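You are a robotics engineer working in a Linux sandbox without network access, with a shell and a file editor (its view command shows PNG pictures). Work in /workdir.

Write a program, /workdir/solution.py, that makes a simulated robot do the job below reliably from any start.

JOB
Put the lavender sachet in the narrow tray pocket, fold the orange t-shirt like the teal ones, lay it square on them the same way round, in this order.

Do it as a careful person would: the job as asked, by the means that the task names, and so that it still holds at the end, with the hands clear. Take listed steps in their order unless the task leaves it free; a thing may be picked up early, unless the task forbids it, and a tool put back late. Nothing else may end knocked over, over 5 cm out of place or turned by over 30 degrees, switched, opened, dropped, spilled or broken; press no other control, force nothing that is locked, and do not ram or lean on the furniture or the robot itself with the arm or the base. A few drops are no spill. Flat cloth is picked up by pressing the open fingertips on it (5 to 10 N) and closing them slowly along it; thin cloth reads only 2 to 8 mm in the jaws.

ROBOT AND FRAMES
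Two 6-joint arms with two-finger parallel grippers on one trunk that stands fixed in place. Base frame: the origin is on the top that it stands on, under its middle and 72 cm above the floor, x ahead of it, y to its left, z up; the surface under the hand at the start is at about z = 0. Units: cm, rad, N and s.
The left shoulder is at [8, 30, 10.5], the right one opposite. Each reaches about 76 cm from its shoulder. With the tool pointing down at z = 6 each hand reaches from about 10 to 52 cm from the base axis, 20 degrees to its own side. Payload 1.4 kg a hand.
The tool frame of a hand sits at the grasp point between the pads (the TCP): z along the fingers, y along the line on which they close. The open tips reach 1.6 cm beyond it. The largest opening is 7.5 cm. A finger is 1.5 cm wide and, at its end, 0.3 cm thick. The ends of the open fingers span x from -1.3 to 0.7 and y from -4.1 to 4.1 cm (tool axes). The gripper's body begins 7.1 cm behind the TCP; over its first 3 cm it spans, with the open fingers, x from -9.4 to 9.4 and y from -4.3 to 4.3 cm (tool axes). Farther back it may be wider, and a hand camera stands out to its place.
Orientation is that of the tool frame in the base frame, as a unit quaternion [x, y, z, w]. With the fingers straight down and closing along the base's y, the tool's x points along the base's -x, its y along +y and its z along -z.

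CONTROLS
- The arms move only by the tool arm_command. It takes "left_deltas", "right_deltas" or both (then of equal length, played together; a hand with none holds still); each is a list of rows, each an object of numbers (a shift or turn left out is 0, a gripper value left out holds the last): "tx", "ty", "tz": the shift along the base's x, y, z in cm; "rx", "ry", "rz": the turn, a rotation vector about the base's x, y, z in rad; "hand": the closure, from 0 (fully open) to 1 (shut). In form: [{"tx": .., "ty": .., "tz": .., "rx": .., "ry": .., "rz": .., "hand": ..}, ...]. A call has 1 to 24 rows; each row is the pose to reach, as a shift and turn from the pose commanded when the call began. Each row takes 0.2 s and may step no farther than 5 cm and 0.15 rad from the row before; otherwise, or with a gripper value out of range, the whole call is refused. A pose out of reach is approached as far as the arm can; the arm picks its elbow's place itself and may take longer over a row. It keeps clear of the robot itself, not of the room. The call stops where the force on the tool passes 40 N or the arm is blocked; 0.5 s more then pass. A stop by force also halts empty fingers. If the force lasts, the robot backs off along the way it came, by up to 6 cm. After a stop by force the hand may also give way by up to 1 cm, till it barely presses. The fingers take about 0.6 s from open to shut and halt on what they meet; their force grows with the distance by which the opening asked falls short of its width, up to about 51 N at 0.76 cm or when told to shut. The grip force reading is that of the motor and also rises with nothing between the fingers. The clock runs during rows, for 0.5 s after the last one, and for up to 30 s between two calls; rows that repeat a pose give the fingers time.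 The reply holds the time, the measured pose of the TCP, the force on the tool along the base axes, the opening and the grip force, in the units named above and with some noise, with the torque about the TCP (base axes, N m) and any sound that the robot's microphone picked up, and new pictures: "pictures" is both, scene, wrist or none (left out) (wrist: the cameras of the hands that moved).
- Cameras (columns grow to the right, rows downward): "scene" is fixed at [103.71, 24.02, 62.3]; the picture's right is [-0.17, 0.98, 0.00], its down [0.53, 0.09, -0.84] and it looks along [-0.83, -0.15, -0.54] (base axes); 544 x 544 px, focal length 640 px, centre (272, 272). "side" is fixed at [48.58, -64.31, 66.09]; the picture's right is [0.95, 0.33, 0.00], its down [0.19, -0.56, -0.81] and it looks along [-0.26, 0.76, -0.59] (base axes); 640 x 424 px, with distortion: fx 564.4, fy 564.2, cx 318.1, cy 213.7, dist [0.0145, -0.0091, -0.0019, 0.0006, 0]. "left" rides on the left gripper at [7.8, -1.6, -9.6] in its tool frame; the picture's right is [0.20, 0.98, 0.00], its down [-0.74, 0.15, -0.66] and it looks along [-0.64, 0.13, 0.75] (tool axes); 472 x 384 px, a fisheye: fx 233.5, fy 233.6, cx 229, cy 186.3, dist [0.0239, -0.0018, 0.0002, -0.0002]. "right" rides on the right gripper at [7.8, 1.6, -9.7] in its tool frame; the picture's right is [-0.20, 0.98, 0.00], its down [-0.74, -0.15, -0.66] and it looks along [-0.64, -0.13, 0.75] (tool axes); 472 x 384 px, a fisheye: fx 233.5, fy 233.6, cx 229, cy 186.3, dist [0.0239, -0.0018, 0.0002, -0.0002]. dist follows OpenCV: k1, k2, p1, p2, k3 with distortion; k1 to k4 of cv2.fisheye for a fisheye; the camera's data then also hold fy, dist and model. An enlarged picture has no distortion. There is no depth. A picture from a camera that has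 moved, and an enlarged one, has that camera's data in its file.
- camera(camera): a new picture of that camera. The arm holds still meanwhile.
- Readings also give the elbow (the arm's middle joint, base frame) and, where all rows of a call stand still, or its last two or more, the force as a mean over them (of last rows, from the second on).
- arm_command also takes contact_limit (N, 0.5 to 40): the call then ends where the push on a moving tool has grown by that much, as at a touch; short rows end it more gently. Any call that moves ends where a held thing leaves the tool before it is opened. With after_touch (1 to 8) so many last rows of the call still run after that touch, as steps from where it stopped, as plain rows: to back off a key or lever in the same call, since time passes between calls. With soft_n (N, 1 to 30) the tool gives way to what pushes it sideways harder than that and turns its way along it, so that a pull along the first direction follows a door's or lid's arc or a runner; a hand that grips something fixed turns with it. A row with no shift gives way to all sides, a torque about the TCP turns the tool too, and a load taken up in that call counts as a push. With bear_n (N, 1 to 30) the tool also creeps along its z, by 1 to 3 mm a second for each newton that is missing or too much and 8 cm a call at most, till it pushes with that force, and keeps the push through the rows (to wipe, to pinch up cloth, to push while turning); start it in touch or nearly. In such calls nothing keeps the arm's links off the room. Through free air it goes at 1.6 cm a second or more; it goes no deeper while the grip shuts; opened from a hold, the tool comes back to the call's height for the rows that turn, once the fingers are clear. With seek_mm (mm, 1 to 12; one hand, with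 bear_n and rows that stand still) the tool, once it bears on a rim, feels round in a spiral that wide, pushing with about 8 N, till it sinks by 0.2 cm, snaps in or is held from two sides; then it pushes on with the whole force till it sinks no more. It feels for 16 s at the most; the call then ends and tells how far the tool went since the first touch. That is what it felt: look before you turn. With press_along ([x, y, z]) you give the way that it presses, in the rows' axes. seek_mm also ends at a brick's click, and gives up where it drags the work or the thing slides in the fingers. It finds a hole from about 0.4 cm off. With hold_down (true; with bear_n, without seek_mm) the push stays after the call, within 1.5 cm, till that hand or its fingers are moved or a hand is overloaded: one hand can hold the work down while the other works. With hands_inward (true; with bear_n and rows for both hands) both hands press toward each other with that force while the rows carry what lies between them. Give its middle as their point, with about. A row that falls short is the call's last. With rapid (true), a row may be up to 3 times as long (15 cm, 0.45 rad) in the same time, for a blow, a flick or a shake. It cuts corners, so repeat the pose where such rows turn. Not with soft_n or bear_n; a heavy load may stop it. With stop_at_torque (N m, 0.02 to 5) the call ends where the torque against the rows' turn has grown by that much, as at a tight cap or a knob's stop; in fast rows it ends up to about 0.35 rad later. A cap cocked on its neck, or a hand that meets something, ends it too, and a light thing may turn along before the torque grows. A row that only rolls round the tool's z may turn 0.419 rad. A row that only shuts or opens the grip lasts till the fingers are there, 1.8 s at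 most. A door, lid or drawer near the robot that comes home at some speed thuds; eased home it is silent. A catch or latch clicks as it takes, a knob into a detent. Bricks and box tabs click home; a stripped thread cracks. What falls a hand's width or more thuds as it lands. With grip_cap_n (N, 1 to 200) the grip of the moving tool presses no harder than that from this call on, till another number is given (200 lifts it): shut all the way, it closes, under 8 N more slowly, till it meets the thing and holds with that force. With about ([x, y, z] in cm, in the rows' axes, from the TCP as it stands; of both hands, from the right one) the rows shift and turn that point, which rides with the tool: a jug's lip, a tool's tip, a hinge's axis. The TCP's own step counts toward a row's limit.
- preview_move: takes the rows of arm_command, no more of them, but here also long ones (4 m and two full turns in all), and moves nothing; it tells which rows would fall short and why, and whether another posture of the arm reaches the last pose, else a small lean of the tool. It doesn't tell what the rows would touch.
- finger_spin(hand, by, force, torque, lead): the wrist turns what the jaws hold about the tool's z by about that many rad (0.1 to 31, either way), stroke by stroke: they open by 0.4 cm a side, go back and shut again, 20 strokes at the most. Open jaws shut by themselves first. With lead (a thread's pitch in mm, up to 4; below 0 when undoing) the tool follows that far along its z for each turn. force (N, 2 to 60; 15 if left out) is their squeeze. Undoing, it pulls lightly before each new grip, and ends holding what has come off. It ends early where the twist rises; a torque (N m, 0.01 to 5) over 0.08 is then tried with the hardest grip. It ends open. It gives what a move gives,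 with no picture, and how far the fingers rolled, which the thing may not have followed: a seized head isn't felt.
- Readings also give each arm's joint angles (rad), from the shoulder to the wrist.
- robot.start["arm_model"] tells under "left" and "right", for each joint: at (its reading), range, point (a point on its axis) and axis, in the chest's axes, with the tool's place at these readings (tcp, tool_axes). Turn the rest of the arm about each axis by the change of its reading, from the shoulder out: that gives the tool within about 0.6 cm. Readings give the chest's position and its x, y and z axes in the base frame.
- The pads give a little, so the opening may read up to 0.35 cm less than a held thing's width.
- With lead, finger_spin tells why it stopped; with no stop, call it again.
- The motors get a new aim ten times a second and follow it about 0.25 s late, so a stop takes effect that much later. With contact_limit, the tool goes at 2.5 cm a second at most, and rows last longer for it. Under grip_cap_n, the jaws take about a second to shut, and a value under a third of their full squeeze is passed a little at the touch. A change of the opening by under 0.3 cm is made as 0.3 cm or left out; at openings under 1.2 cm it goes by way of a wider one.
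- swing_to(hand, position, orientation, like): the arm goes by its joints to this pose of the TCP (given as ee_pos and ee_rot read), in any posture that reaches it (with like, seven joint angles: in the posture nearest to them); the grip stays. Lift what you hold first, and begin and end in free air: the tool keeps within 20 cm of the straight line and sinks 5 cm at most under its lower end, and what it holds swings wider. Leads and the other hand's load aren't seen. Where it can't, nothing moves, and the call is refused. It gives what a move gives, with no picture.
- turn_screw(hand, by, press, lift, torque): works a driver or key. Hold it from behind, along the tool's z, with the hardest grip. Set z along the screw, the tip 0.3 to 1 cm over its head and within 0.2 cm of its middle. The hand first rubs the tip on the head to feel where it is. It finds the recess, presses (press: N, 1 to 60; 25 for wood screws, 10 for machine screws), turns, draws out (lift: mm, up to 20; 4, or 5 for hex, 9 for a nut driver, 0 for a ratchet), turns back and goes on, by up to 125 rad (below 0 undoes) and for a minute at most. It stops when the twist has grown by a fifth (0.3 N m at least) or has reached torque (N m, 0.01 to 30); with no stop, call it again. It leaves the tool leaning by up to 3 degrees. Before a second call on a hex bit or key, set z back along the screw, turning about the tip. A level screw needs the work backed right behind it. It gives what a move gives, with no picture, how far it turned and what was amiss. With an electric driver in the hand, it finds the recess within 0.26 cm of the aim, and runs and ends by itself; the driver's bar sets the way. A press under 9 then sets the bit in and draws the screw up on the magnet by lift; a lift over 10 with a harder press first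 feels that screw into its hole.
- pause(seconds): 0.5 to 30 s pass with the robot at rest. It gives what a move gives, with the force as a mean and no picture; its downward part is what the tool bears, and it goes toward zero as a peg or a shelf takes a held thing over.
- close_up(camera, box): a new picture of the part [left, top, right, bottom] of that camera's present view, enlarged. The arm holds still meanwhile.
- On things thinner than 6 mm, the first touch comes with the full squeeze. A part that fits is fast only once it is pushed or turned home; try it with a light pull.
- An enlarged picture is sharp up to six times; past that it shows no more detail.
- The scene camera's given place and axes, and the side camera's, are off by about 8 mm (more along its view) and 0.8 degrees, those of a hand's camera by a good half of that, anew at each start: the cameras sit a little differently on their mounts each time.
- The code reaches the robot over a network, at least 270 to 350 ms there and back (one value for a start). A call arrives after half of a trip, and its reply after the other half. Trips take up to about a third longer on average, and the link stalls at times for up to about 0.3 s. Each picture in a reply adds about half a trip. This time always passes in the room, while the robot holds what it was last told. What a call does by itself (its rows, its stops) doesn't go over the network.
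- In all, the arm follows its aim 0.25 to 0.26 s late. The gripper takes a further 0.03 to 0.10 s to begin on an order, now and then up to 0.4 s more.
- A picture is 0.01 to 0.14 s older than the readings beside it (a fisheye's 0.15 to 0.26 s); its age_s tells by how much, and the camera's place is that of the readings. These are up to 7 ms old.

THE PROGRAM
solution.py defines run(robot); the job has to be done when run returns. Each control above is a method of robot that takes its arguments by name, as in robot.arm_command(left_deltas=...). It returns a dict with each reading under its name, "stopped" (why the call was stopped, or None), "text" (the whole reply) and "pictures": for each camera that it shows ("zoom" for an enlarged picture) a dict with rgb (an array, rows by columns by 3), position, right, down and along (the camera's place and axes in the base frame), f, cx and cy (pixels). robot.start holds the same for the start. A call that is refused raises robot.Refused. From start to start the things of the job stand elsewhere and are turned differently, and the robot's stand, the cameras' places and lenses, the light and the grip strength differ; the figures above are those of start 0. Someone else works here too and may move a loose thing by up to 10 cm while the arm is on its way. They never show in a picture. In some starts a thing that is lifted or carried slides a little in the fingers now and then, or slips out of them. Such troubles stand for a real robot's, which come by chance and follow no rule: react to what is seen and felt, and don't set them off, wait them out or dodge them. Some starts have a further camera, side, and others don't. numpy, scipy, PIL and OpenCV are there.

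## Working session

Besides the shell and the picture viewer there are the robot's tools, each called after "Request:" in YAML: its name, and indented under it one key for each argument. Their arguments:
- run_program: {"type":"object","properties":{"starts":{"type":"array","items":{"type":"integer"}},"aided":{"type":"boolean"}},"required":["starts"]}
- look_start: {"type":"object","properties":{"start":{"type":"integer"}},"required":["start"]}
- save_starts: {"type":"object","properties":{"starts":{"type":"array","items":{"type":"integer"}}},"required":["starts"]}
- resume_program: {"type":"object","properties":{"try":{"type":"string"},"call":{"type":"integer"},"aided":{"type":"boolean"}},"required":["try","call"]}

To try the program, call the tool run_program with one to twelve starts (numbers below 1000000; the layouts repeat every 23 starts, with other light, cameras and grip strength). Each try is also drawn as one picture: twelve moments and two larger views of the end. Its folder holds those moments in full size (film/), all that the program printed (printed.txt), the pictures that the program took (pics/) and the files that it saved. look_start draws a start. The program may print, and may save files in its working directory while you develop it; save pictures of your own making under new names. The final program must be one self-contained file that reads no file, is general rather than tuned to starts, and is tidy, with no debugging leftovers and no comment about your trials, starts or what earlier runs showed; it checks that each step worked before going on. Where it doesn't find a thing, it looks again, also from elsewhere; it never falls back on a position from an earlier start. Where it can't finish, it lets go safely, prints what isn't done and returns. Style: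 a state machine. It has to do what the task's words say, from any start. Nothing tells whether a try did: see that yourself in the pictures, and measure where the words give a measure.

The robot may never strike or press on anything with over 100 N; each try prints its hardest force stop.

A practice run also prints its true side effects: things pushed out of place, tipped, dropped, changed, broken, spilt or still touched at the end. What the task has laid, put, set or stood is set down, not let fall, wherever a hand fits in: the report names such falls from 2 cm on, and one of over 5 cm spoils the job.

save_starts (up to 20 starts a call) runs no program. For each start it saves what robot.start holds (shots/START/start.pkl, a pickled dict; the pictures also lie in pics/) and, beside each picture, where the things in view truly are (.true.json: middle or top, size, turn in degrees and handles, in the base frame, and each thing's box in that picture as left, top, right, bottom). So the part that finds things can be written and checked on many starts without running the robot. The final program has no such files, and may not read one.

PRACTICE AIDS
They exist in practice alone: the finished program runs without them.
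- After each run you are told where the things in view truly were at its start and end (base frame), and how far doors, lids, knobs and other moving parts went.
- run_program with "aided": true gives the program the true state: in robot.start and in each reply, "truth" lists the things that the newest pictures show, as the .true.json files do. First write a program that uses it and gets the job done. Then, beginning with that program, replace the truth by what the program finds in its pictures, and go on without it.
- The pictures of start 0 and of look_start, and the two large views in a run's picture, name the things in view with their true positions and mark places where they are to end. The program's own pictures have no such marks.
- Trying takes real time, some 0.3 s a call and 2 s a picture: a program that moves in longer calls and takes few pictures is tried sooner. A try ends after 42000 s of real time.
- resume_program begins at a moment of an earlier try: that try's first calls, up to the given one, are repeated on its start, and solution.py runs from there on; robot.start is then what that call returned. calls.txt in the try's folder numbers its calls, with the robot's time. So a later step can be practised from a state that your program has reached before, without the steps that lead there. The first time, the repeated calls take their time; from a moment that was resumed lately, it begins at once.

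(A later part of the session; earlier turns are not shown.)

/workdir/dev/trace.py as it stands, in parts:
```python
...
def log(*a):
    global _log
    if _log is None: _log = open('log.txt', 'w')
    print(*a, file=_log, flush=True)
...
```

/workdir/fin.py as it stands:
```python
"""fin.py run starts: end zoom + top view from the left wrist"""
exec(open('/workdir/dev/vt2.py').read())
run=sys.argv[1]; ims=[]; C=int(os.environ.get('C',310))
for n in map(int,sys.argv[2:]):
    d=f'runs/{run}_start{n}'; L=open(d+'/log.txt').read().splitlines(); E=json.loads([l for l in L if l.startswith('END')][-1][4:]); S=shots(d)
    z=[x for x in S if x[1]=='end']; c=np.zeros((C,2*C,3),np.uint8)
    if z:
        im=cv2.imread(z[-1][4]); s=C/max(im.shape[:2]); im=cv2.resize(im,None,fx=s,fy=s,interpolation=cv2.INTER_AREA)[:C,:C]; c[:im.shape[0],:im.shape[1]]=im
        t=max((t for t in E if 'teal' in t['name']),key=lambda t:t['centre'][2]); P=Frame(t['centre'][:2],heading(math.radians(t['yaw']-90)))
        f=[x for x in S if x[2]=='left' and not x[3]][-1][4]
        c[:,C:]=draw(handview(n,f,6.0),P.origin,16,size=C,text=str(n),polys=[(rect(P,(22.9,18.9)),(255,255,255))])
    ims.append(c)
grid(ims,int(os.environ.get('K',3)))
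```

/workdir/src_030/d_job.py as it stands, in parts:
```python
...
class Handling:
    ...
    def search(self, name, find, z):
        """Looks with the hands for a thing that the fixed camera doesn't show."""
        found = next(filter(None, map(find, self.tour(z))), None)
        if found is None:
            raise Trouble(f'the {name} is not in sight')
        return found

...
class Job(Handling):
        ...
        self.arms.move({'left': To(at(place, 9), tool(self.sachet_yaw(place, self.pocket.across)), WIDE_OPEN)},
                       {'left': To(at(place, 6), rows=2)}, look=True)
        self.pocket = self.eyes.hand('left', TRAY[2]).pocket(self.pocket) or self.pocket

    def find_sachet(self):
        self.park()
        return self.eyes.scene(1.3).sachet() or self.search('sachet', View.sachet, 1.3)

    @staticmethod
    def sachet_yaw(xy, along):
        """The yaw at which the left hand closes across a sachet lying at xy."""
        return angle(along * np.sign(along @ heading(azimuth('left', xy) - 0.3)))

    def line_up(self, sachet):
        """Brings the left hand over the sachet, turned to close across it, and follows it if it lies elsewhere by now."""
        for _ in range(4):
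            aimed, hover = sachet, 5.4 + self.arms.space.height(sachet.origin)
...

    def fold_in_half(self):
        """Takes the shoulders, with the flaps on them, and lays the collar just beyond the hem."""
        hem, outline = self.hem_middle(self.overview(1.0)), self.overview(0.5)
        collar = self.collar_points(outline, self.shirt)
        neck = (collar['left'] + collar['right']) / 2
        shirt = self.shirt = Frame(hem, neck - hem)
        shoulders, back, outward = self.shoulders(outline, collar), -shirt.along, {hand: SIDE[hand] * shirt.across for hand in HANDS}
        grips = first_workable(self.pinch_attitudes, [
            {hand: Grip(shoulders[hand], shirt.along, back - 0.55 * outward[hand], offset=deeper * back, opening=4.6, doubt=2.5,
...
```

```bash
cd /workdir && python hs.py 025 027 029 030 2>&1 | cut -c1-260; python pk2.py 030 300 301 306 308 312 314 315 317 318 320 321 | cut -c1-260; C=250 python fin.py 030 300 301 306 308 312 314 315 317 318 320 321
```

```text
025_start127  flat hem[-0.2  0.6] neck 42.0 | strip near[-0.7 -0.5] hem[1.  0.3] neck 41.0 top5.2 | land[-1.7, -0.7] hem[1.6 0.6] neck -5.0 far 16.8 n2f 21.8 top4.0 mirror -0.1 arc 11.5
025_start15   flat hem[ 1.4 -0.1] neck 41.7 | strip near[1.4 0.1] hem[-0.3  6.4] neck 41.0 top3.8 | land[-1.3, -1.3] hem[1.1 8.6] neck -2.8 far 18.4 n2f 21.2 top3.8 mirror 0.55 arc 16.0
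025_start18   flat hem[0.5 2.1] neck 41.6 | strip near[-0.7 -0.4] hem[4.4 1.1] neck 40.8 top3.5 | land[-1.6, -1.1] hem[4.3 2.1] neck -5.6 far 15.9 n2f 21.5 top4.6 mirror -0.1 arc 16.0
025_start19   flat hem[1.5 3.3] neck 44.1 | strip near[1.1 0.9] hem[3.1 3.2] neck 43.0 top3.8 | land[-1.8, -0.3] hem[4.3 4.5] neck -4.2 far 17.9 n2f 22.0 top4.7 mirror -0.1 arc 16.0
025_start2    flat hem[-0.8  3.1] neck 41.9 | strip near[-0.3 -0.9] hem[0.1 3.2] neck 40.6 top3.7 | land[-1.6, -0.9] hem[2.4 4.7] neck -6.6 far 17.1 n2f 23.7 top3.7 mirror -0.1 arc 11.5
025_start21   flat hem[0.4 0.8] neck 42.3 | strip near[-0.5  0.7] hem[5.4 6.6] neck 41.4 top3.8 | land[-1.7, -0.8] hem[3.4 7.4] neck  0.5 far 14.3 n2f 13.8 top6.2 mirror -0.1 arc 16.0
025_start3    flat hem[ 0.2 -0.7] neck 41.0 | strip near[-1.5 -1.1] hem[ 1.4 -0. ] neck 40.2 top4.4 | land[-1.1, -1.0] hem[3.3 1.9] neck -2.8 far 17.8 n2f 20.6 top4.8 mirror 0.55 arc 16.0
025_start7    flat hem[1.6 2.9] neck 43.8 | strip near[0.3 1.5] hem[3.6 2.5] neck 42.6 top3.6 | land[-1.3, -0.4] hem[4.8 3.5] neck -4.0 far 17.8 n2f 21.8 top4.8 mirror 0.55 arc 11.5
025_start9    flat hem[-1.1  1.3] neck 41.5 | strip near[-1.5 -1.3] hem[1.  1.5] neck 39.7 top3.9 | land[-2.0, 0.1] hem[1.6 2.4] neck -4.5 far 16.7 n2f 21.2 top4.2 mirror -0.1 arc 11.5
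027_start0    flat hem[-1.  2.] neck 42.0 | strip near[ 0.1 -0.9] hem[0.3 1.8] neck 41.1 top4.1 | land[-1.1, -1.3] hem[1.3 2.1] neck -3.3 far 17.6 n2f 20.8 top4.2 pitch 0.6 steep 0
027_start10   flat hem[0.4 2. ] neck 42.4 | strip near[0.  0.4] hem[1.7 0.9] neck 41.7 top4.2 | land[-2.0, -0.4] hem[3.3 2.7] neck -2.4 far 19.0 n2f 21.3 top4.0 pitch 0.6 steep 1
027_start114  flat hem[2.  2.2] neck 42.7 | strip near[-0.4  0.5] hem[0.9 2.3] neck 42.0 top3.7 | land[-1.8, -1.0] hem[1.6 2.4] neck -3.0 far 18.1 n2f 21.1 top4.1 pitch 0.6 steep 0
027_start127  flat hem[-0.4  0.3] neck 41.6 | strip near[-1.1 -0.9] hem[0.9 1.2] neck 40.8 top4.1 | land[-1.5, -0.6] hem[2.5 2.6] neck -2.6 far 18.4 n2f 21.1 top4.3 pitch 0.35 steep 0
027_start13   flat hem[0.1 1.2] neck 42.4 | strip near[-0.3  0.3] hem[0.7 1.5] neck 41.5 top4.0 | land[-1.6, -0.8] hem[2.  1.9] neck -3.5 far 18.3 n2f 21.8 top4.2 pitch 0.35 steep 0
027_start15   flat hem[ 0.7 -0.9] neck 41.2 | strip near[-1.2 -0.3] hem[-0.1 -0. ] neck 40.5 top3.8 | land[-1.1, -1.7] hem[0.9 1. ] neck -2.5 far 17.7 n2f 20.2 top5.5 pitch 0.35 steep 1
027_start16   flat hem[-0.2  1.5] neck 41.4 | strip near[-1.4 -1.5] hem[1.7 0.6] neck 40.6 top3.9 | land[-1.5, -1.1] hem[2.1 1.4] neck -3.0 far 18.0 n2f 21.0 top4.1 pitch 0.6 steep 0
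027_start19   flat hem[0.7 3.4] neck 43.4 | strip near[0.9 0.5] hem[2.3 2. ] neck 42.6 top3.6 | land[-1.6, -0.5] hem[3.1 2.5] neck -3.5 far 18.7 n2f 22.2 top5.4 pitch 0.6 steep 1
027_start2    flat hem[0.1 2. ] neck 42.1 | strip near[-0.9 -0.4] hem[-0.1  2.5] neck 40.8 top3.4 | land[-1.5, -0.7] hem[1.5 3.9] neck -2.4 far 18.0 n2f 20.3 top4.3 pitch 0.6 steep 1
027_start21   flat hem[0.1 1.9] neck 42.6 | strip near[0.7 0. ] hem[-0.3  2.5] neck 41.5 top3.6 | land[-1.8, -0.5] hem[-0.9  2.2] neck -7.0 far 15.2 n2f 22.2 top5.3 pitch 0.35 steep 0
027_start5    flat hem[0.7 0.5] neck 41.1 | strip near[-1.  -0.9] hem[-0.3  0.6] neck 39.9 top4.5 | land[-1.2, -1.6] hem[0.8 1.6] neck -3.2 far 17.5 n2f 20.6 top6.0 pitch 0.35 steep 1
027_start7    flat hem[0.1 1.9] neck 42.6 | strip near[-0.8 -0.2] hem[2.9 1.9] neck 41.8 top4.2 | land[-1.2, -1.4] hem[3.3 2.2] neck -1.8 far 18.7 n2f 20.4 top5.4 pitch 0.35 steep 1
029_start0    flat hem[-0.6  1.6] neck 42.1 | strip near[-1.1 -0.7] hem[-0.2  1.8] neck 40.2 top5.2 | land[-1.8, -1.5] hem[0.4 2.1] neck -3.7 far 17.4 n2f 21.2 top4.7 arc 9.0 z 1.9
029_start1    flat hem[-0.   2.1] neck 42.5 | strip near[-0.  -0.3] hem[0.3 0.3] neck 40.6 top4.3 | land[-1.9, -1.3] hem[0.7 0.6] neck -2.1 far 16.8 n2f 19.0 top5.4 arc 11.0 z 1.9
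029_start11   flat hem[-0.4  0.7] neck 41.4 | strip near[-1.4 -0.6] hem[ 0.3 -0.3] neck 40.3 top4.3 | land[-2.1, -1.2] hem[-0.2 -0.9] neck -2.2 far 17.0 n2f 19.3 top4.9 arc 9.0 z 2.5
029_start12   flat hem[-0.6 -0.2] neck 41.4 | strip near[-1.4 -1.3] hem[-0.1 -0.1] neck 40.3 top4.2 | land[-1.6, -0.5] hem[0.8 0.8] neck -1.7 far 18.1 n2f 19.8 top4.0 arc 11.0 z 2.5
029_start13   flat hem[0.2 1.7] neck 42.3 | strip near[-1.3  0.7] hem[0.6 0.7] neck 40.7 top4.4 | land[-2.4, -1.1] hem[-0.4 -0.3] neck -2.7 far 17.1 n2f 19.8 top4.3 arc 11.0 z 1.9
029_start18   flat hem[1.5 2.4] neck 42.6 | strip near[ 0.1 -0.2] hem[0.2 1.4] neck 40.7 top4.8 | land[-2.1, -0.8] hem[-2.3  0. ] neck -3.1 far 16.7 n2f 19.9 top4.9 arc 9.0 z 1.9
029_start19   flat hem[0.5 1.5] neck 42.9 | strip near[0.5 0.4] hem[1.2 1.4] neck 41.9 top4.3 | land[-1.4, -1.2] hem[1.  0.9] neck -1.4 far 18.4 n2f 19.8 top5.1 arc 9.0 z 2.5
029_start2    flat hem[0.4 2.7] neck 42.6 | strip near[ 0.3 -0. ] hem[0.3 1.2] neck 41.2 top3.8 | land[-1.6, -1.1] hem[1.6 1.9] neck -3.1 far 18.0 n2f 21.1 top3.7 arc 11.0 z 2.5
029_start21   flat hem[0.5 1.2] neck 41.7 | strip near[ 0.4 -0.3] hem[-1.3  0.4] neck 40.1 top4.4 | land[-1.6, -0.5] hem[-0.7  0.8] neck -5.0 far 15.9 n2f 20.9 top4.4 arc 11.0 z 1.9
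029_start5    flat hem[-1.4 -0.2] neck 40.5 | strip near[-2.4 -1.6] hem[-0.8  2.2] neck 39.7 top4.4 | land[-2.0, -1.6] hem[-0.5 -0.7] neck -2.3 far 17.3 n2f 19.6 top4.6 arc 9.0 z 2.5
029_start7    flat hem[-3.1 -1.7] neck 39.3 | strip near[-3.8 -2.7] hem[-3.   2.6] neck 38.0 top4.1 | land[-2.1, -0.9] hem[-2.8  1.8] neck -2.5 far 16.0 n2f 18.6 top4.6 arc 9.0 z 1.9
030_start300  flat hem[-7.9 -5.2] neck 34.7 | strip near[-8.3 -7.9] hem[-8.  -5.4] neck 33.3 top4.3 | land[-4.1, -3.9] hem[-3.1 -0.9] neck -5.2 far 14.0 n2f 19.2 top4.4 over 8.3 arc 10.5
030_start301  flat hem[-4.3 -4.3] neck 36.8 | strip near[-5.4 -5.5] hem[-6.3 -4.8] neck 35.6 top4.6 | land[-4.0, -2.4] hem[-3.8 -2.9] neck -4.6 far 15.0 n2f 19.5 top5.4 over 7.3 arc 10.5
030_start306  flat hem[-6. -4.] neck 35.3 | strip near[-7.2 -7.5] hem[-5.5 -3.5] neck 34.6 top4.3 | land[-2.8, -2.5] hem[-1.6  1.5] neck -5.9 far 14.7 n2f 20.5 top4.5 over 7.3 arc 10.5
030_start308  flat hem[-4.6 -4.4] neck 37.3 | strip near[-5.5 -5.7] hem[-3.6 -1.2] neck 35.0 top4.7 | land[-5.3, -3.3] hem[-0.9  1.1] neck -5.6 far 14.1 n2f 19.7 top5.1 over 8.3 arc 12.5
030_start312  flat hem[-10.8  -8.3] neck 31.6 | strip near[-10.7 -10.8] hem[-10.2  -8.1] neck 30.3 top4.3 | land[-4.3, -3.8] hem[-4.1 -1.7] neck -5.0 far 13.6 n2f 18.6 top4.5 over 8.3 arc 10.5
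030_start314  flat hem[-9.8 -8.2] neck 32.1 | strip near[-10.6 -10.1] hem[-10.1  -8.4] neck 30.8 top4.2 | land[-3.0, -3.1] hem[-1.6  0.2] neck -3.7 far 16.2 n2f 19.9 top4.6 over 7.3 arc 12.5
030_start315  flat hem[-6.8 -6. ] neck 34.7 | strip near[-8.5 -8. ] hem[-7.1 -6.7] neck 33.6 top4.1 | land[-4.3, -3.8] hem[-1.4 -1.4] neck -4.7 far 15.8 n2f 20.5 top4.9 over 8.3 arc 12.5
030_start317  flat hem[-8.7 -8.7] neck 32.1 | strip near[-10.2 -10.3] hem[-9.4 -9.7] neck 31.1 top4.2 | land[-4.7, -3.4] hem[-0.7 -1.9] neck -5.6 far 14.8 n2f 20.3 top5.9 over 8.3 arc 12.5
030_start318  flat hem[-8.  -6.3] neck 34.3 | strip near[-8.6 -8.2] hem[-7.7 -8. ] neck 33.3 top4.1 | land[-3.0, -2.1] hem[-2.2 -1.4] neck -3.1 far 16.7 n2f 19.8 top4.4 over 7.3 arc 12.5
030_start320  flat hem[-4.1 -2.6] neck 37.9 | strip near[-5.4 -5.1] hem[-5.2 -1.9] neck 36.5 top4.2 | land[-4.3, -3.3] hem[-3.  -0.1] neck -5.5 far 15.0 n2f 20.5 top4.2 over 8.3 arc 10.5
030_start321  flat hem[-4.7 -4. ] neck 37.2 | strip near[-5.4 -5.5] hem[-4.8 -4.6] neck 36.3 top3.8 | land[-4.1, -1.9] hem[-1.1 -0.8] neck -4.8 far 16.1 n2f 20.9 top4.3 over 7.3 arc 12.5
300 table neck -5.1 far 14.2 hem-1.9 n2f 19.2 w 20.1/13.1 top4.4 yaw  4 ax  2 | seen -5.5 16.0 pile -0.6 hands 3.9>-1.4(cmd-1.8) t-0.5 yaw0>-3 FOLD[] | end neck -9.6 far  8.3 n2f 17.9 ctr -0.8 t -1.1  0.3 w 20.5/15.6 yaw  3 ax  5 top9.6
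301 table neck -4.0 far 15.5 hem-2.8 n2f 19.5 w 18.9/18.0 top5.4 yaw -2 ax -3 | seen -5.4 16.0 pile  0.1 hands 4.0>-0.9(cmd-1.2) t-0.4 yaw2>-3 FOLD[] | end neck -9.1 far 10.0 n2f 19.1 ctr  0.4 t  1.0  0.6 w 19.4/16.7 yaw -1 ax -1 top9.4
306 table neck -5.7 far 14.8 hem-0.1 n2f 20.5 w 20.6/16.8 top4.5 yaw -3 ax  3 | seen -4.6 17.3 pile -0.2 hands 3.5>-2.1(cmd-2.4) t0.1 yaw-1>-3 FOLD[] | end neck-10.8 far  8.9 n2f 19.7 ctr -1.0 t -1.8 -0.6 w 20.5/17.2 yaw -2 ax  3 top8.6
308 table neck -5.0 far 14.8 hem 0.8 n2f 19.7 w 16.9/15.2 top5.1 yaw  6 ax  1 | seen -6.5 16.0 pile -0.6 hands 3.8>-1.3(cmd-1.6) t-0.0 yaw2>-3 FOLD[] | end neck -9.1 far  9.4 n2f 18.5 ctr  0.1 t  1.7  0.9 w 17.1/14.1 yaw  2 ax -2 top9.4
312 table neck -4.3 far 14.3 hem-2.2 n2f 18.6 w 19.5/14.3 top4.5 yaw  4 ax -0 | seen -5.6 16.0 pile -0.1 hands 3.9>-1.1(cmd-1.7) t-0.3 yaw1>-4 FOLD[] | end neck -9.4 far  8.5 n2f 17.9 ctr -0.5 t  0.2  0.6 w 19.1/16.0 yaw  4 ax  1 top9.9
314 table neck -3.7 far 16.2 hem-0.7 n2f 20.0 w 19.7/15.2 top4.6 yaw -4 ax -0 | seen -4.0 17.6 pile  0.5 hands 4.3>-1.5(cmd-1.9) t-1.0 yaw0>-5 FOLD[] | end neck -9.0 far  9.6 n2f 18.6 ctr  0.2 t -1.6 -0.6 w 19.3/14.2 yaw -2 ax  3 top9.8
315 table neck -4.7 far 15.7 hem-1.4 n2f 20.4 w 17.7/13.5 top4.9 yaw -0 ax  3 | seen -4.7 16.2 pile -0.2 hands 3.6>-1.4(cmd-1.9) t-0.5 yaw-0>-4 FOLD[] | end neck -9.2 far 10.2 n2f 19.4 ctr  0.4 t -1.1 -0.4 w 17.6/16.0 yaw  1 ax  2 top9.0
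317 table neck -5.6 far 14.8 hem-1.3 n2f 20.3 w 18.3/13.9 top5.9 yaw -5 ax -2 | seen -5.8 16.3 pile -0.2 hands 3.9>-1.3(cmd-1.8) t-1.0 yaw2>-2 FOLD[] | end neck-10.1 far  9.5 n2f 19.6 ctr -0.4 t  0.5 -0.4 w 18.3/15.9 yaw -4 ax -3 top9.6
318 table neck -3.2 far 16.7 hem-1.7 n2f 19.9 w 19.3/19.5 top4.4 yaw -3 ax  4 | seen -4.7 17.8 pile -0.2 hands 3.9>-2.3(cmd-2.8) t-0.5 yaw-3>-3 FOLD[] | end neck -9.1 far 10.1 n2f 19.1 ctr  0.4 t -1.6 -0.6 w 19.5/19.9 yaw -1 ax  3 top8.9
320 table neck -5.6 far 14.9 hem-1.6 n2f 20.5 w 18.5/16.8 top4.2 yaw  1 ax  3 | seen -6.4 16.0 pile -0.3 hands 3.8>-1.0(cmd-1.4) t-0.6 yaw0>-2 FOLD[] | end neck -8.3 far  9.6 n2f 17.9 ctr  0.5 t  0.2  0.3 w 18.2/18.0 yaw  0 ax  0 top9.1
321 table neck -4.8 far 16.1 hem-1.0 n2f 20.9 w 19.6/15.8 top4.3 yaw  1 ax -1 | seen -4.8 17.5 pile  0.3 hands 3.7>-1.6(cmd-2.0) t0.6 yaw1>-4 FOLD[] | end neck-10.4 far 10.3 n2f 20.7 ctr -0.2 t  1.7  1.0 w 19.8/16.5 yaw -0 ax -2 top8.9
```

View /tmp/a.png

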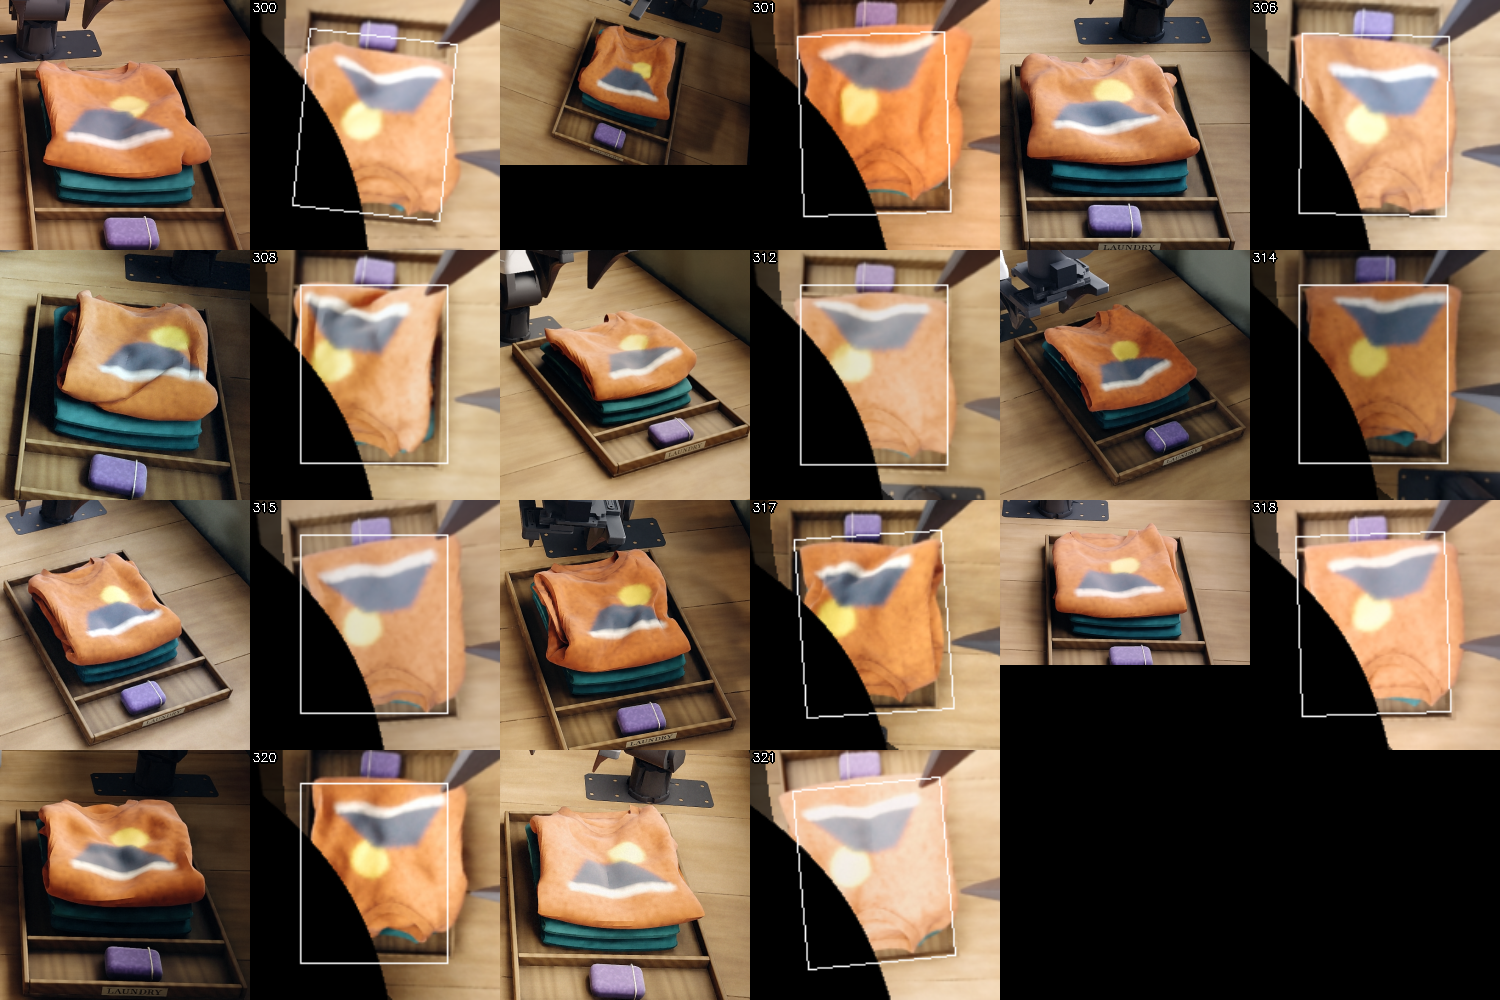

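```bash
cd /workdir && python - <<'E'
import re
for v in ('025','027'):
    s=open(f'src_{v}/d_job.py').read()
    i=s.index('def fold_in_half'); j=s.index('@staticmethod',i)
    print('=====',v); print(re.search(r'OVERHANG.*',s)[0]); print(s[i:j])
E
python - <<'E'
import json
L=open('/workdir/runs/030_start321/log.txt').read().splitlines()
E=json.loads([l for l in L if l.startswith('END')][-1][4:])
for t in E: print(t)
i=[k for k,l in enumerate(L) if l.startswith('STATE fold_in_half')][0]
print('\n'.join(l[:220] for l in L[i:] if not l.startswith(('TRUTH','END'))))
E
```

```text
===== 025
OVERHANG, HELD, INNER, RELEASE, LEAN, MIRROR, ARC, PITCH = 5.9, 4.5, 3.6, 2.0, 0.1, 0.55, 11.5, 0.35
def fold_in_half(self):
        """Takes both shoulders with the flaps on them and lays the collar just beyond the hem."""
        hem, outline = self.hem_middle(self.overview(1.0)), self.overview(0.5)
        collar = self.collar_points(outline, self.shirt)
        neck = (collar['left'] + collar['right']) / 2
        shirt = self.shirt = Frame(hem, neck - hem)
        shoulders, outward = self.shoulders(outline, collar), {hand: SIDE[hand] * shirt.across for hand in HANDS}
        grips = self.first_workable([
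            {hand: Grip(shoulders[hand], shirt.along, -shirt.along - 0.55 * outward[hand], offset=-deeper * shirt.along, opening=4.6, doubt=0.0,
                        rock=0.8 * dip, dip=dip, tilt=0.4, turned=[SIDE[hand]]) for hand in HANDS}
            for dip, deeper in ((0.3, 0), (0.15, 0), (0.15, 1), (0.05, 1), (0.05, 2), (0.05, 3))])
        self.pinch(grips, press=1.3)
        drawn = {hand: shirt.s(grip.point) - shirt.s(shoulders[hand]) for hand, grip in grips.items()}
        below_collar = {hand: shirt.s(neck) + drawn[hand] - shirt.s(grip.inside(grip.bite)) for hand, grip in grips.items()}
        shirt = self.shirt = Frame(shirt.point(np.mean(list(drawn.values()))), shirt.along)
        landings = {hand: at(shirt.point(below_collar[hand] - self.OVERHANG, shirt.t(grip.middle()) + 0.25 * SIDE[hand]), 3.0) for hand, grip in grips.items()}
        wipes = {hand: unit(self.MIRROR * outward[hand] - shirt.along) for hand in HANDS}
        R = self.arms.choose({hand: ([p, p + 4 * UP + at(2 * shirt.along, 0)], *attitudes(wipes[hand], 0.4, -0.2, True, [SIDE[hand]]))
                              for hand, p in landings.items()})
        self.swing_over({hand: (landings[hand], R[hand], self.ARC) for hand in HANDS}, count=8, stride=3.5)

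        def step(along_wipe, up):
            return self.shifted(HANDS, lambda hand: along_wipe * wipes[hand], up, 3.4, 3)

        self.arms.move(step(0.8, 0.1), step(2.6, 0.6), step(3.0, 7.5))
        return self.check_fold

    
===== 027
OVERHANG, INNER, RELEASE, LEAN, ARC, PITCH, STEEP = 5.9, 3.6, 2.0, 0.1, 12.5, 0.35, 1
def fold_in_half(self):
        """Takes both shoulders with the flaps on them and lays the collar just beyond the hem."""
        hem, outline = self.hem_middle(self.overview(1.0)), self.overview(0.5)
        collar = self.collar_points(outline, self.shirt)
        neck = (collar['left'] + collar['right']) / 2
        shirt = self.shirt = Frame(hem, neck - hem)
        shoulders, outward = self.shoulders(outline, collar), {hand: SIDE[hand] * shirt.across for hand in HANDS}
        grips = first_workable(self.pinch_attitudes, [
            {hand: Grip(shoulders[hand], shirt.along, -shirt.along - 0.55 * outward[hand], offset=-deeper * shirt.along, opening=4.6, doubt=2.5,
                        rock=0.8 * dip, dip=dip, tilt=0.4, turned=[SIDE[hand]]) for hand in HANDS}
            for dip, deeper in ((0.3, 0), (0.15, 0), (0.15, 1), (0.05, 1), (0.05, 2), (0.05, 3))])
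        self.pinch(grips, press=1.3)
        below_collar = {hand: shirt.s(neck) - shirt.s(shoulders[hand]) + shirt.s(grip.point) - shirt.s(grip.inside(grip.bite)) for hand, grip in grips.items()}
        landings = {hand: at(shirt.point(below_collar[hand] - self.OVERHANG, shirt.t(grip.middle()) + 0.25 * SIDE[hand]), 3.0) for hand, grip in grips.items()}

        def landing_attitudes(wipes):
            return self.arms.choose({hand: ([p, p + at(2 * shirt.along, 4)], *attitudes(wipes[hand], 0.4, -0.2, True, [SIDE[hand]]))
                                     for hand, p in landings.items()})

        wipes = first_workable(landing_attitudes, [{hand: unit(out * outward[hand] - shirt.along) for hand in HANDS} for out in (0.55, -0.2, -0.6)])
        R = landing_attitudes(wipes)
        self.swing_over({hand: (landings[hand], R[hand], self.ARC) for hand in HANDS}, count=8, stride=3.5)

        def step(along_wipe, up):
            return self.shifted(HANDS, lambda hand: along_wipe * wipes[hand], up, 3.4, 3)

        self.arms.move(step(0.8, 0.1), step(2.6, 0.6), step(3.0, 7.5))
        return self.check_fold

    
{'name': 'lavender sachet', 'centre': [45.1, 21.7, 1.7], 'size': [6.2, 4.0, 2.2], 'yaw': 92.0, 'tilt': 0, 'foot_top_z': [0.6, 2.8]}
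{'name': 'narrow tray pocket', 'top': [45.2, 21.8, 0.6], 'size': [22.4, 5.8], 'yaw': 95.0}
{'name': 'orange t-shirt', 'centre': [30.4, 21.4, 6.2], 'corners': [[17.9, 28.1, 6.5], [21.2, 11.8, 5.3], [39.9, 12.2, 6.6], [38.2, 31.9, 6.5]], 'top_z': 8.9, 'own_corners': [[21.9, 18.7, 5.7], [22.3, 24.2, 6.1], [33.5, 26.0, 6.2], [32.9, 15.5, 5.8]], 'lies_open': 0.28, 'neck': [18.4, 21.0, 4.9]}
{'name': 'folded teal t-shirt', 'centre': [28.9, 20.2, 3.7], 'size': [18.9, 22.9, 2.1], 'yaw': 95.0, 'tilt': 0, 'foot_top_z': [2.7, 4.8]}
{'name': 'folded teal t-shirt', 'centre': [28.4, 20.2, 1.6], 'size': [18.9, 22.9, 2.1], 'yaw': 94.0, 'tilt': 0, 'foot_top_z': [0.4, 2.8]}
{'name': 'laundry tray', 'centre': [32.0, 20.7, 1.2], 'size': [24.0, 33.6, 2.4], 'yaw': 95.0, 'tilt': 0, 'foot_top_z': [0.0, 2.4]}
STATE fold_in_half frame [16.6, -11.5, -0.1]
[186.5 real 7] n9 gap18.7 l cmd[26.0, 14.0, 19.0] at[26.1, 13.9, 19.2] Fz4.6 w7.49 r cmd[26.0, -38.0, 19.0] at[26.1, -38.1, 18.8] Fz-0.4 w2.85 
  PIC 74 fold_in_half scene scene
  PIC 75 fold_in_half scene zoom
  HEM [0.2, -0.4]
  collar [[43.4, 5.4], [43.1, -5.0]]
  SHOULDERS [[42.3, 6.0], [40.5, -8.2]]
  PIC 76 fold_in_half - right left
[191.3 real 12] n13 gap9.2 l cmd[58.3, -6.1, 4.8] at[58.1, -6.0, 5.6] Fz2.8 w4.62 r cmd[56.6, -19.1, 4.8] at[57.1, -19.5, 5.9] Fz1.7 w4.67 right/left
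  GRIP left [59.0, -5.4] moved [0.0, 0.0]  yaw -43 z [0.47, -0.55, -0.7]
  GRIP right [57.1, -19.5] moved [-0.3, -0.0]  yaw 58 z [0.3, 0.65, -0.7]
[195.2 real 90] n13 gap8.4 l cmd[58.3, -6.1, -0.9] at[58.9, -7.3, 1.4] Fz5.0 w0.3 r cmd[56.2, -19.1, -0.9] at[56.8, -18.4, 0.6] Fz5.0 w0.34 
  BLIND l st[42.3, 6.0] off0.0 rock0.24 yaw-29 z[0.35, -0.66, -0.67] y[0.69, 0.66, -0.3] r st[40.2, -8.2] off0.0 rock0.24 yaw45 z[0.16, 0.73, -0.67] y[-0.84, 0.45, 0.3]
[196.6 real 57] n3 gap10.9 l cmd[61.5, -6.0, 2.6] at[61.0, -6.5, 3.0] Fz-1.2 w0.3 r cmd[59.5, -19.0, 2.6] at[59.3, -18.6, 3.3] Fz-2.8 w0.32 
  DRAW by 3.3 hem [22.0, -11.8] l [61.5, -6.0, 2.6] yaw-29 z[0.39, -0.69, -0.61] y[0.71, 0.65, -0.28] r [59.5, -19.0, 2.6] yaw46 z[0.17, 0.73, -0.66] y[-0.85, 0.45, 0.28]
[201.9 real 337] n20 gap3.4 l cmd[17.8, -6.3, 3.0] at[18.0, -7.3, 3.9] Fz2.5 w0.3 r cmd[20.2, -19.8, 3.0] at[20.3, -19.4, 3.2] Fz2.4 w0.3 
  LAND l [17.8, -6.3, 3.0] yaw-123 z[-0.02, -0.43, -0.9] y[0.86, -0.46, 0.2] r [20.2, -19.8, 3.0] yaw120 z[-0.19, 0.34, -0.92] y[-0.87, -0.49, -0.0]
[204.6 real 105] n9 gap3.7 l cmd[15.2, -4.9, 10.5] at[15.1, -4.9, 9.7] Fz-4.6 w3.38 r cmd[17.6, -21.3, 10.5] at[17.5, -21.1, 10.3] Fz-3.0 w3.4 
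STATE check_fold frame [22.0, -11.8, 0.7]
[208.7 real 11] n16 gap7.8 l cmd[26.0, 14.0, 19.0] at[25.7, 13.9, 18.9] Fz-4.8 w3.38 r cmd[26.0, -38.0, 19.0] at[25.8, -37.8, 18.9] Fz-4.6 w3.4 
  PIC 82 check_fold scene scene
  PIC 83 check_fold scene zoom
  extents [-4.7, 17.6, -11.4, 9.5]
  extents [-4.8, 17.5, -11.2, 9.9]
  PIC 84 top - left
[212.9 real 10] n11 gap13.8 l cmd[31.0, -12.0, 15.0] at[31.2, -12.0, 15.4] Fz-4.7 w7.5 left
STATE stack frame [22.0, -11.8, -1.0]
[215.7 real 8] n9 gap15.9 l cmd[26.0, 14.0, 19.0] at[26.4, 13.7, 19.0] Fz2.1 w7.5 r cmd[26.0, -38.0, 19.0] at[25.8, -37.8, 18.9] Fz-2.1 w3.4 
  PIC 86 stack scene scene
  PILE err s 0.8 t -0.3 yaw 0.5 pocket 0.8
  PIC 87 stack - left
[218.2 real 7] n6 gap42.3 l cmd[36.2, 20.6, 9.0] at[35.4, 20.6, 8.8] Fz-1.9 w7.5 left
  PILE err s 0.3 t -0.1 yaw 0.5 pocket 0.3
  CAL [41.1, 21.1] moved [-0.5, 0.2] w 1.0 
  extents [-4.8, 17.5, -11.2, 9.9]
  extents [2.1, 5.1, -11.5, 9.5]
  PIC 88 stack - right left
[221.4 real 12] n9 gap7.8 l cmd[25.7, -4.5, 5.5] at[25.9, -4.6, 6.1] Fz2.1 w6.8 r cmd[25.5, -19.7, 5.5] at[25.6, -19.9, 5.8] Fz2.3 w7.5 right/left
  GRIP left [25.7, -3.2] moved [-0.0, -0.8]  yaw -1 z [-0.0, -0.2, -0.98]
  GRIP right [25.4, -22.8] moved [0.0, 0.6]  yaw -1 z [0.0, 0.2, -0.98]
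[225.9 real 180] n16 gap3.6 l cmd[25.7, -7.8, -0.2] at[25.7, -8.3, 1.4] Fz6.9 w0.97 r cmd[25.5, -16.2, -0.2] at[25.7, -16.0, 0.6] Fz6.4 w0.67 
[227.9 real 140] n6 gap3.9 l cmd[29.8, -7.5, 9.7] at[29.6, -7.2, 9.5] Fz-3.3 w0.93 r cmd[29.7, -16.6, 9.3] at[29.3, -16.8, 9.0] Fz-2.5 w0.67 
[231.8 real 220] n15 gap4.7 l cmd[36.1, 25.5, 20.2] at[35.8, 25.8, 19.8] Fz-5.4 w0.93 r cmd[36.3, 16.5, 20.9] at[36.1, 16.0, 20.9] Fz-6.0 w0.65 
[235.6 real 244] n15 gap4.7 l cmd[26.7, 25.3, 6.9] at[27.1, 25.3, 6.8] Fz0.8 w0.93 r cmd[26.9, 16.2, 7.6] at[27.3, 16.1, 7.3] Fz2.3 w0.65 
[238.6 real 123] n11 gap5.5 l cmd[26.5, 32.0, 14.9] at[26.5, 31.8, 14.5] Fz-1.0 w2.96 r cmd[27.2, 8.1, 15.6] at[27.1, 8.2, 14.6] Fz-4.0 w3.06 
STATE check_stack frame [22.0, -11.8, -1.0]
  PIC 94 check_stack - right left
[241.9 real 11] n12 gap22.1 l cmd[30.1, 16.2, 15.0] at[29.8, 16.3, 14.9] Fz-3.3 w7.47 r cmd[26.0, -38.0, 19.0] at[26.0, -37.7, 18.7] Fz-3.1 w3.06 right/left
[244.7 real 8] n8 gap38.2 l cmd[26.0, 14.0, 19.0] at[26.2, 13.9, 19.0] Fz2.0 w7.47 r cmd[26.0, -38.0, 19.0] at[26.0, -37.7, 18.7] Fz-2.7 w3.06 
  PIC 96 end scene zoom
RESULT end s [-10.3, -8.4, 10.3, 10.3, -10.4] t [8.8, -7.7, -8.9, 10.8, 1.7] top 8.9 teal [0.0, 0.0] 0
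TEAL moved [0.0, 0.0, 0.0] 0.0
VERDICT s [-10.3, -8.4, 10.3, 10.3] t [8.8, -7.7, -8.9, 10.8] top 8.9 neck [-10.4, 1.7, 4.9] own [[-7.1, -0.9, 5.7], [-6.2, 4.6, 6.1], [5.1, 5.4, 6.2], [3.6, -5.0, 5.8]]
```

```bash
cd /workdir && for n in 127 18 19 2 9 15 3 7; do python pk2.py 025 $n | cut -c1-260; done; echo; python pk2.py 027 0 10 114 127 13 15 16 19 2 21 5 7 | cut -c1-260; cat dev/v025.py | head -30; ls runs/025_start127 runs/025_start127/film 2>/dev/null | head -30
```

```text
127 table neck -5.0 far 16.9 hem 1.2 n2f 21.8 w 19.8/15.6 top4.0 yaw  2 ax  1 | seen -3.8 18.0 pile -0.0 hands 4.7>-1.4(cmd-1.9) t0.6 yaw-0>-1 FOLD[0] | end neck -9.4 far 10.4 n2f 19.8 ctr  0.4 t -0.5  1.0 w 19.7/15.6 yaw  5 ax  4 top9.6
 18 table neck -5.6 far 15.9 hem 3.4 n2f 21.5 w 18.4/15.4 top4.6 yaw -4 ax  2 | seen -5.2 17.5 pile -0.3 hands 4.6>-1.1(cmd-1.5) t0.0 yaw1>-0 FOLD[-4] | end neck-10.8 far 10.0 n2f 20.9 ctr -0.5 t -1.1 -0.4 w 17.6/17.6 yaw -1 ax  2 top9.2
 19 table neck -4.1 far 17.9 hem 4.4 n2f 22.0 w 19.7/16.6 top4.7 yaw  3 ax  7 | seen -5.4 18.6 pile -0.7 hands 4.6>-2.0(cmd-2.5) t-0.5 yaw-2>-3 FOLD[0] | end neck -6.5 far 10.5 n2f 17.1 ctr  1.9 t -0.6  1.1 w 19.4/17.1 yaw  6 ax  6 top9.2
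  2 table neck -6.6 far 17.1 hem 3.5 n2f 23.7 w 19.6/16.3 top3.7 yaw -2 ax -6 | seen -6.1 19.1 pile -0.3 hands 4.5>-1.7(cmd-2.0) t-0.4 yaw-2>0 FOLD[-5] | end neck -6.5 far  9.3 n2f 15.8 ctr  1.3 t  0.7 -0.9 w 19.4/15.7 yaw -4 ax -6 top10.0
  9 table neck -4.5 far 16.7 hem 2.0 n2f 21.2 w 18.6/13.2 top4.2 yaw -3 ax  3 | seen -4.0 18.5 pile -0.2 hands 4.7>-1.7(cmd-2.1) t0.3 yaw-0>0 FOLD[0] | end neck-10.2 far  9.9 n2f 20.1 ctr -0.2 t -0.8 -0.2 w 18.7/14.9 yaw -3 ax  2 top8.9
 15 table neck -2.9 far 18.4 hem 4.8 n2f 21.2 w 19.8/19.1 top3.8 yaw  0 ax -1 | seen -1.5 19.2 pile  0.5 hands 4.8>-2.1(cmd-2.6) t0.0 yaw-2>-3 FOLD[-2] | end neck -9.7 far 10.0 n2f 19.7 ctr  0.0 t  0.0  1.6 w 19.3/16.5 yaw  7 ax  5 top10.1
  3 table neck -2.8 far 17.8 hem 2.6 n2f 20.6 w 19.7/16.8 top4.8 yaw -0 ax  2 | seen -1.5 19.2 pile  0.2 hands 4.7>-2.3(cmd-2.8) t0.6 yaw-1>-2 FOLD[0] | end neck -9.6 far 10.1 n2f 19.6 ctr  0.2 t -0.4  0.2 w 19.4/17.8 yaw -0 ax  2 top9.2
  7 table neck -4.0 far 17.8 hem 4.2 n2f 21.8 w 19.3/17.3 top4.8 yaw -2 ax  1 | seen -5.6 18.5 pile -0.6 hands 4.6>-1.9(cmd-2.4) t0.7 yaw-1>-2 FOLD[2] | end neck -9.8 far 11.3 n2f 21.1 ctr  0.7 t -0.8 -0.2 w 19.4/18.8 yaw -0 ax  2 top9.1

  0 table neck -3.2 far 17.6 hem 1.7 n2f 20.8 w 18.9/15.0 top4.2 yaw -1 ax  2 | seen -4.1 19.0 pile -0.7 hands 4.1>-3.1(cmd-3.5) t0.3 yaw-0>-3 FOLD[-1] | end neck-10.3 far 10.5 n2f 20.8 ctr  0.0 t  0.6  0.8 w 19.3/17.6 yaw -1 ax  1 top9.1
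 10 table neck -2.4 far 18.9 hem 3.0 n2f 21.3 w 19.2/17.3 top4.0 yaw -2 ax -3 | seen -2.7 19.8 pile -0.8 hands 4.7>-3.9(cmd-4.1) t0.0 yaw-3>-4 FOLD[0] | end neck-11.4 far  9.7 n2f 21.1 ctr -0.9 t  1.5  0.2 w 18.8/18.0 yaw  2 ax -3 top9.2
114 table neck -3.0 far 18.1 hem 2.0 n2f 21.1 w 19.5/16.3 top4.1 yaw  4 ax  0 | seen -3.2 19.6 pile  0.1 hands 4.6>-2.4(cmd-2.9) t0.0 yaw-4>-2 FOLD[-1] | end neck -9.9 far 10.5 n2f 20.4 ctr  0.2 t  0.5  0.2 w 19.3/17.1 yaw  3 ax -1 top9.0
127 table neck -2.6 far 18.4 hem 2.5 n2f 21.1 w 19.8/16.7 top4.3 yaw  1 ax -1 | seen -1.6 19.5 pile  0.0 hands 4.6>-2.8(cmd-3.2) t0.7 yaw1>-6 FOLD[-4] | end neck -9.8 far 10.3 n2f 20.1 ctr  0.1 t  0.9  0.8 w 19.8/17.8 yaw -3 ax -0 top8.7
 13 table neck -3.5 far 18.3 hem 2.0 n2f 21.8 w 17.8/15.5 top4.2 yaw  0 ax -1 | seen -3.0 18.6 pile -0.1 hands 4.6>-1.7(cmd-2.2) t-0.4 yaw-4>-5 FOLD[-1] | end neck -9.6 far 11.2 n2f 20.8 ctr  0.7 t -0.1 -0.7 w 17.6/16.8 yaw -2 ax -2 top9.3
 15 table neck -2.5 far 17.6 hem 0.9 n2f 20.2 w 20.5/15.2 top5.5 yaw  1 ax  3 | seen -2.0 19.2 pile  0.4 hands 4.5>-2.4(cmd-2.7) t0.0 yaw-1>-8 FOLD[5] | end neck-10.2 far  8.4 n2f 18.6 ctr -1.0 t  0.1 -0.2 w 20.2/16.6 yaw -3 ax -1 top10.0
 16 table neck -3.0 far 17.9 hem 1.9 n2f 20.9 w 18.6/16.2 top4.1 yaw  2 ax  3 | seen -3.0 19.0 pile -0.0 hands 4.6>-2.3(cmd-2.8) t-0.4 yaw-1>-3 FOLD[6] | end neck-10.1 far  9.8 n2f 19.9 ctr -0.2 t -1.0 -0.1 w 18.4/15.6 yaw  5 ax  3 top9.8
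  2 table neck -2.3 far 18.0 hem 2.7 n2f 20.3 w 20.0/16.3 top4.3 yaw -5 ax -3 | seen -2.4 20.6 pile -0.3 hands 4.6>-3.8(cmd-4.1) t-0.5 yaw0>-2 FOLD[1] | end neck-11.2 far  8.2 n2f 19.4 ctr -1.6 t  1.6 -0.1 w 20.3/17.6 yaw -5 ax -5 top9.2
 21 table neck -7.1 far 15.2 hem 0.5 n2f 22.3 w 19.8/15.9 top5.3 yaw  2 ax  1 | seen -6.8 16.5 pile  0.3 hands 3.1>-0.1(cmd-0.5) t-0.0 yaw-10>-3 FOLD[-5] | end neck -2.8 far 11.2 n2f 14.0 ctr  4.1 t  0.1  1.0 w 16.0/17.6 yaw  3 ax  4 top9.8
  5 table neck -3.0 far 17.3 hem 1.3 n2f 20.3 w 17.4/16.7 top6.0 yaw  5 ax 12 | seen -4.0 19.0 pile  0.1 hands 4.2>-2.7(cmd-2.8) t0.4 yaw-1>-5 FOLD[8] | end neck -9.6 far 10.2 n2f 19.8 ctr  0.2 t -2.1  1.0 w 18.5/16.3 yaw  7 ax  9 top10.1
  7 table neck -1.9 far 18.7 hem 2.7 n2f 20.6 w 15.5/16.5 top5.4 yaw  3 ax  1 | seen -2.6 19.2 pile -0.5 hands 4.5>-3.4(cmd-3.7) t0.6 yaw-0>-2 FOLD[0] | end neck -9.4 far 11.4 n2f 20.8 ctr  0.9 t -5.2 -3.8 w 16.0/18.2 yaw  2 ax  4 top9.6

ORDER = [7, 2, 147, 21, 114, 9, 15, 19, 111, 127, 3, 18]
def variants(job, n):
    v = ORDER.index(n) if n in ORDER else n
    job.MIRROR = (0.55, -0.1)[v % 2]
    job.ARC = (11.5, 16.0)[v // 2 % 2]
    log('VARIANT mirror', job.MIRROR, 'arc', job.ARC)

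def around(job, far): return [at(job.shirt.point(s, t), z) for s in (-6, far) for t in (-11, 11) for z in (0, 12)]
_move = Arms.move
def move(self, *steps, **k):
    job = DEV.get('job')
    _move(self, *steps, **k)
    if DEV.get('state') == 'fold_in_half' and len(steps) == 8:
        log('  LAND', *(f'{h[0]} {r1(self.aim[h][0])} {att(self.aim[h][1])}' for h in HANDS)); film(job, 'swing', around(job, 22))
Arms.move = move

_check_stack = Job.check_stack
def check_stack(self):
    _check_stack(self)
    box = [at(self.pile.point(s, t), z) for s in (-26, 5) for t in (-13, 13) for z in (0, 8)]
    film(self, 'end', box, self.eyes.fixed); self.arms.move({'left': To(at(self.pile.point(-10), 15), tool(angle(self.pile.along) - 1.3), WIDE_OPEN)}, look=True)
    t, s, t0 = true('teal'), true('orange'), DEV['teal0']; f = Frame(t['centre'][:2], heading(math.radians(t['yaw'] - 90))); q = np.array(s['corners'] + [s['neck']])[:, :2]
    log('RESULT end', 's', r1(f.s(q)), 't', r1(f.t(q)), 'top', s['top_z'], 'teal', r1(np.array(t['centre']) - t0['centre'])[:2], round(t['yaw'] - t0['yaw']))
Job.check_stack = check_stack
DEV['retrace'] = ('check_stack',)
LIMIT = 340
runs/025_start127:
calls.txt
film.png
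log.txt
printed.txt
solution.py
```

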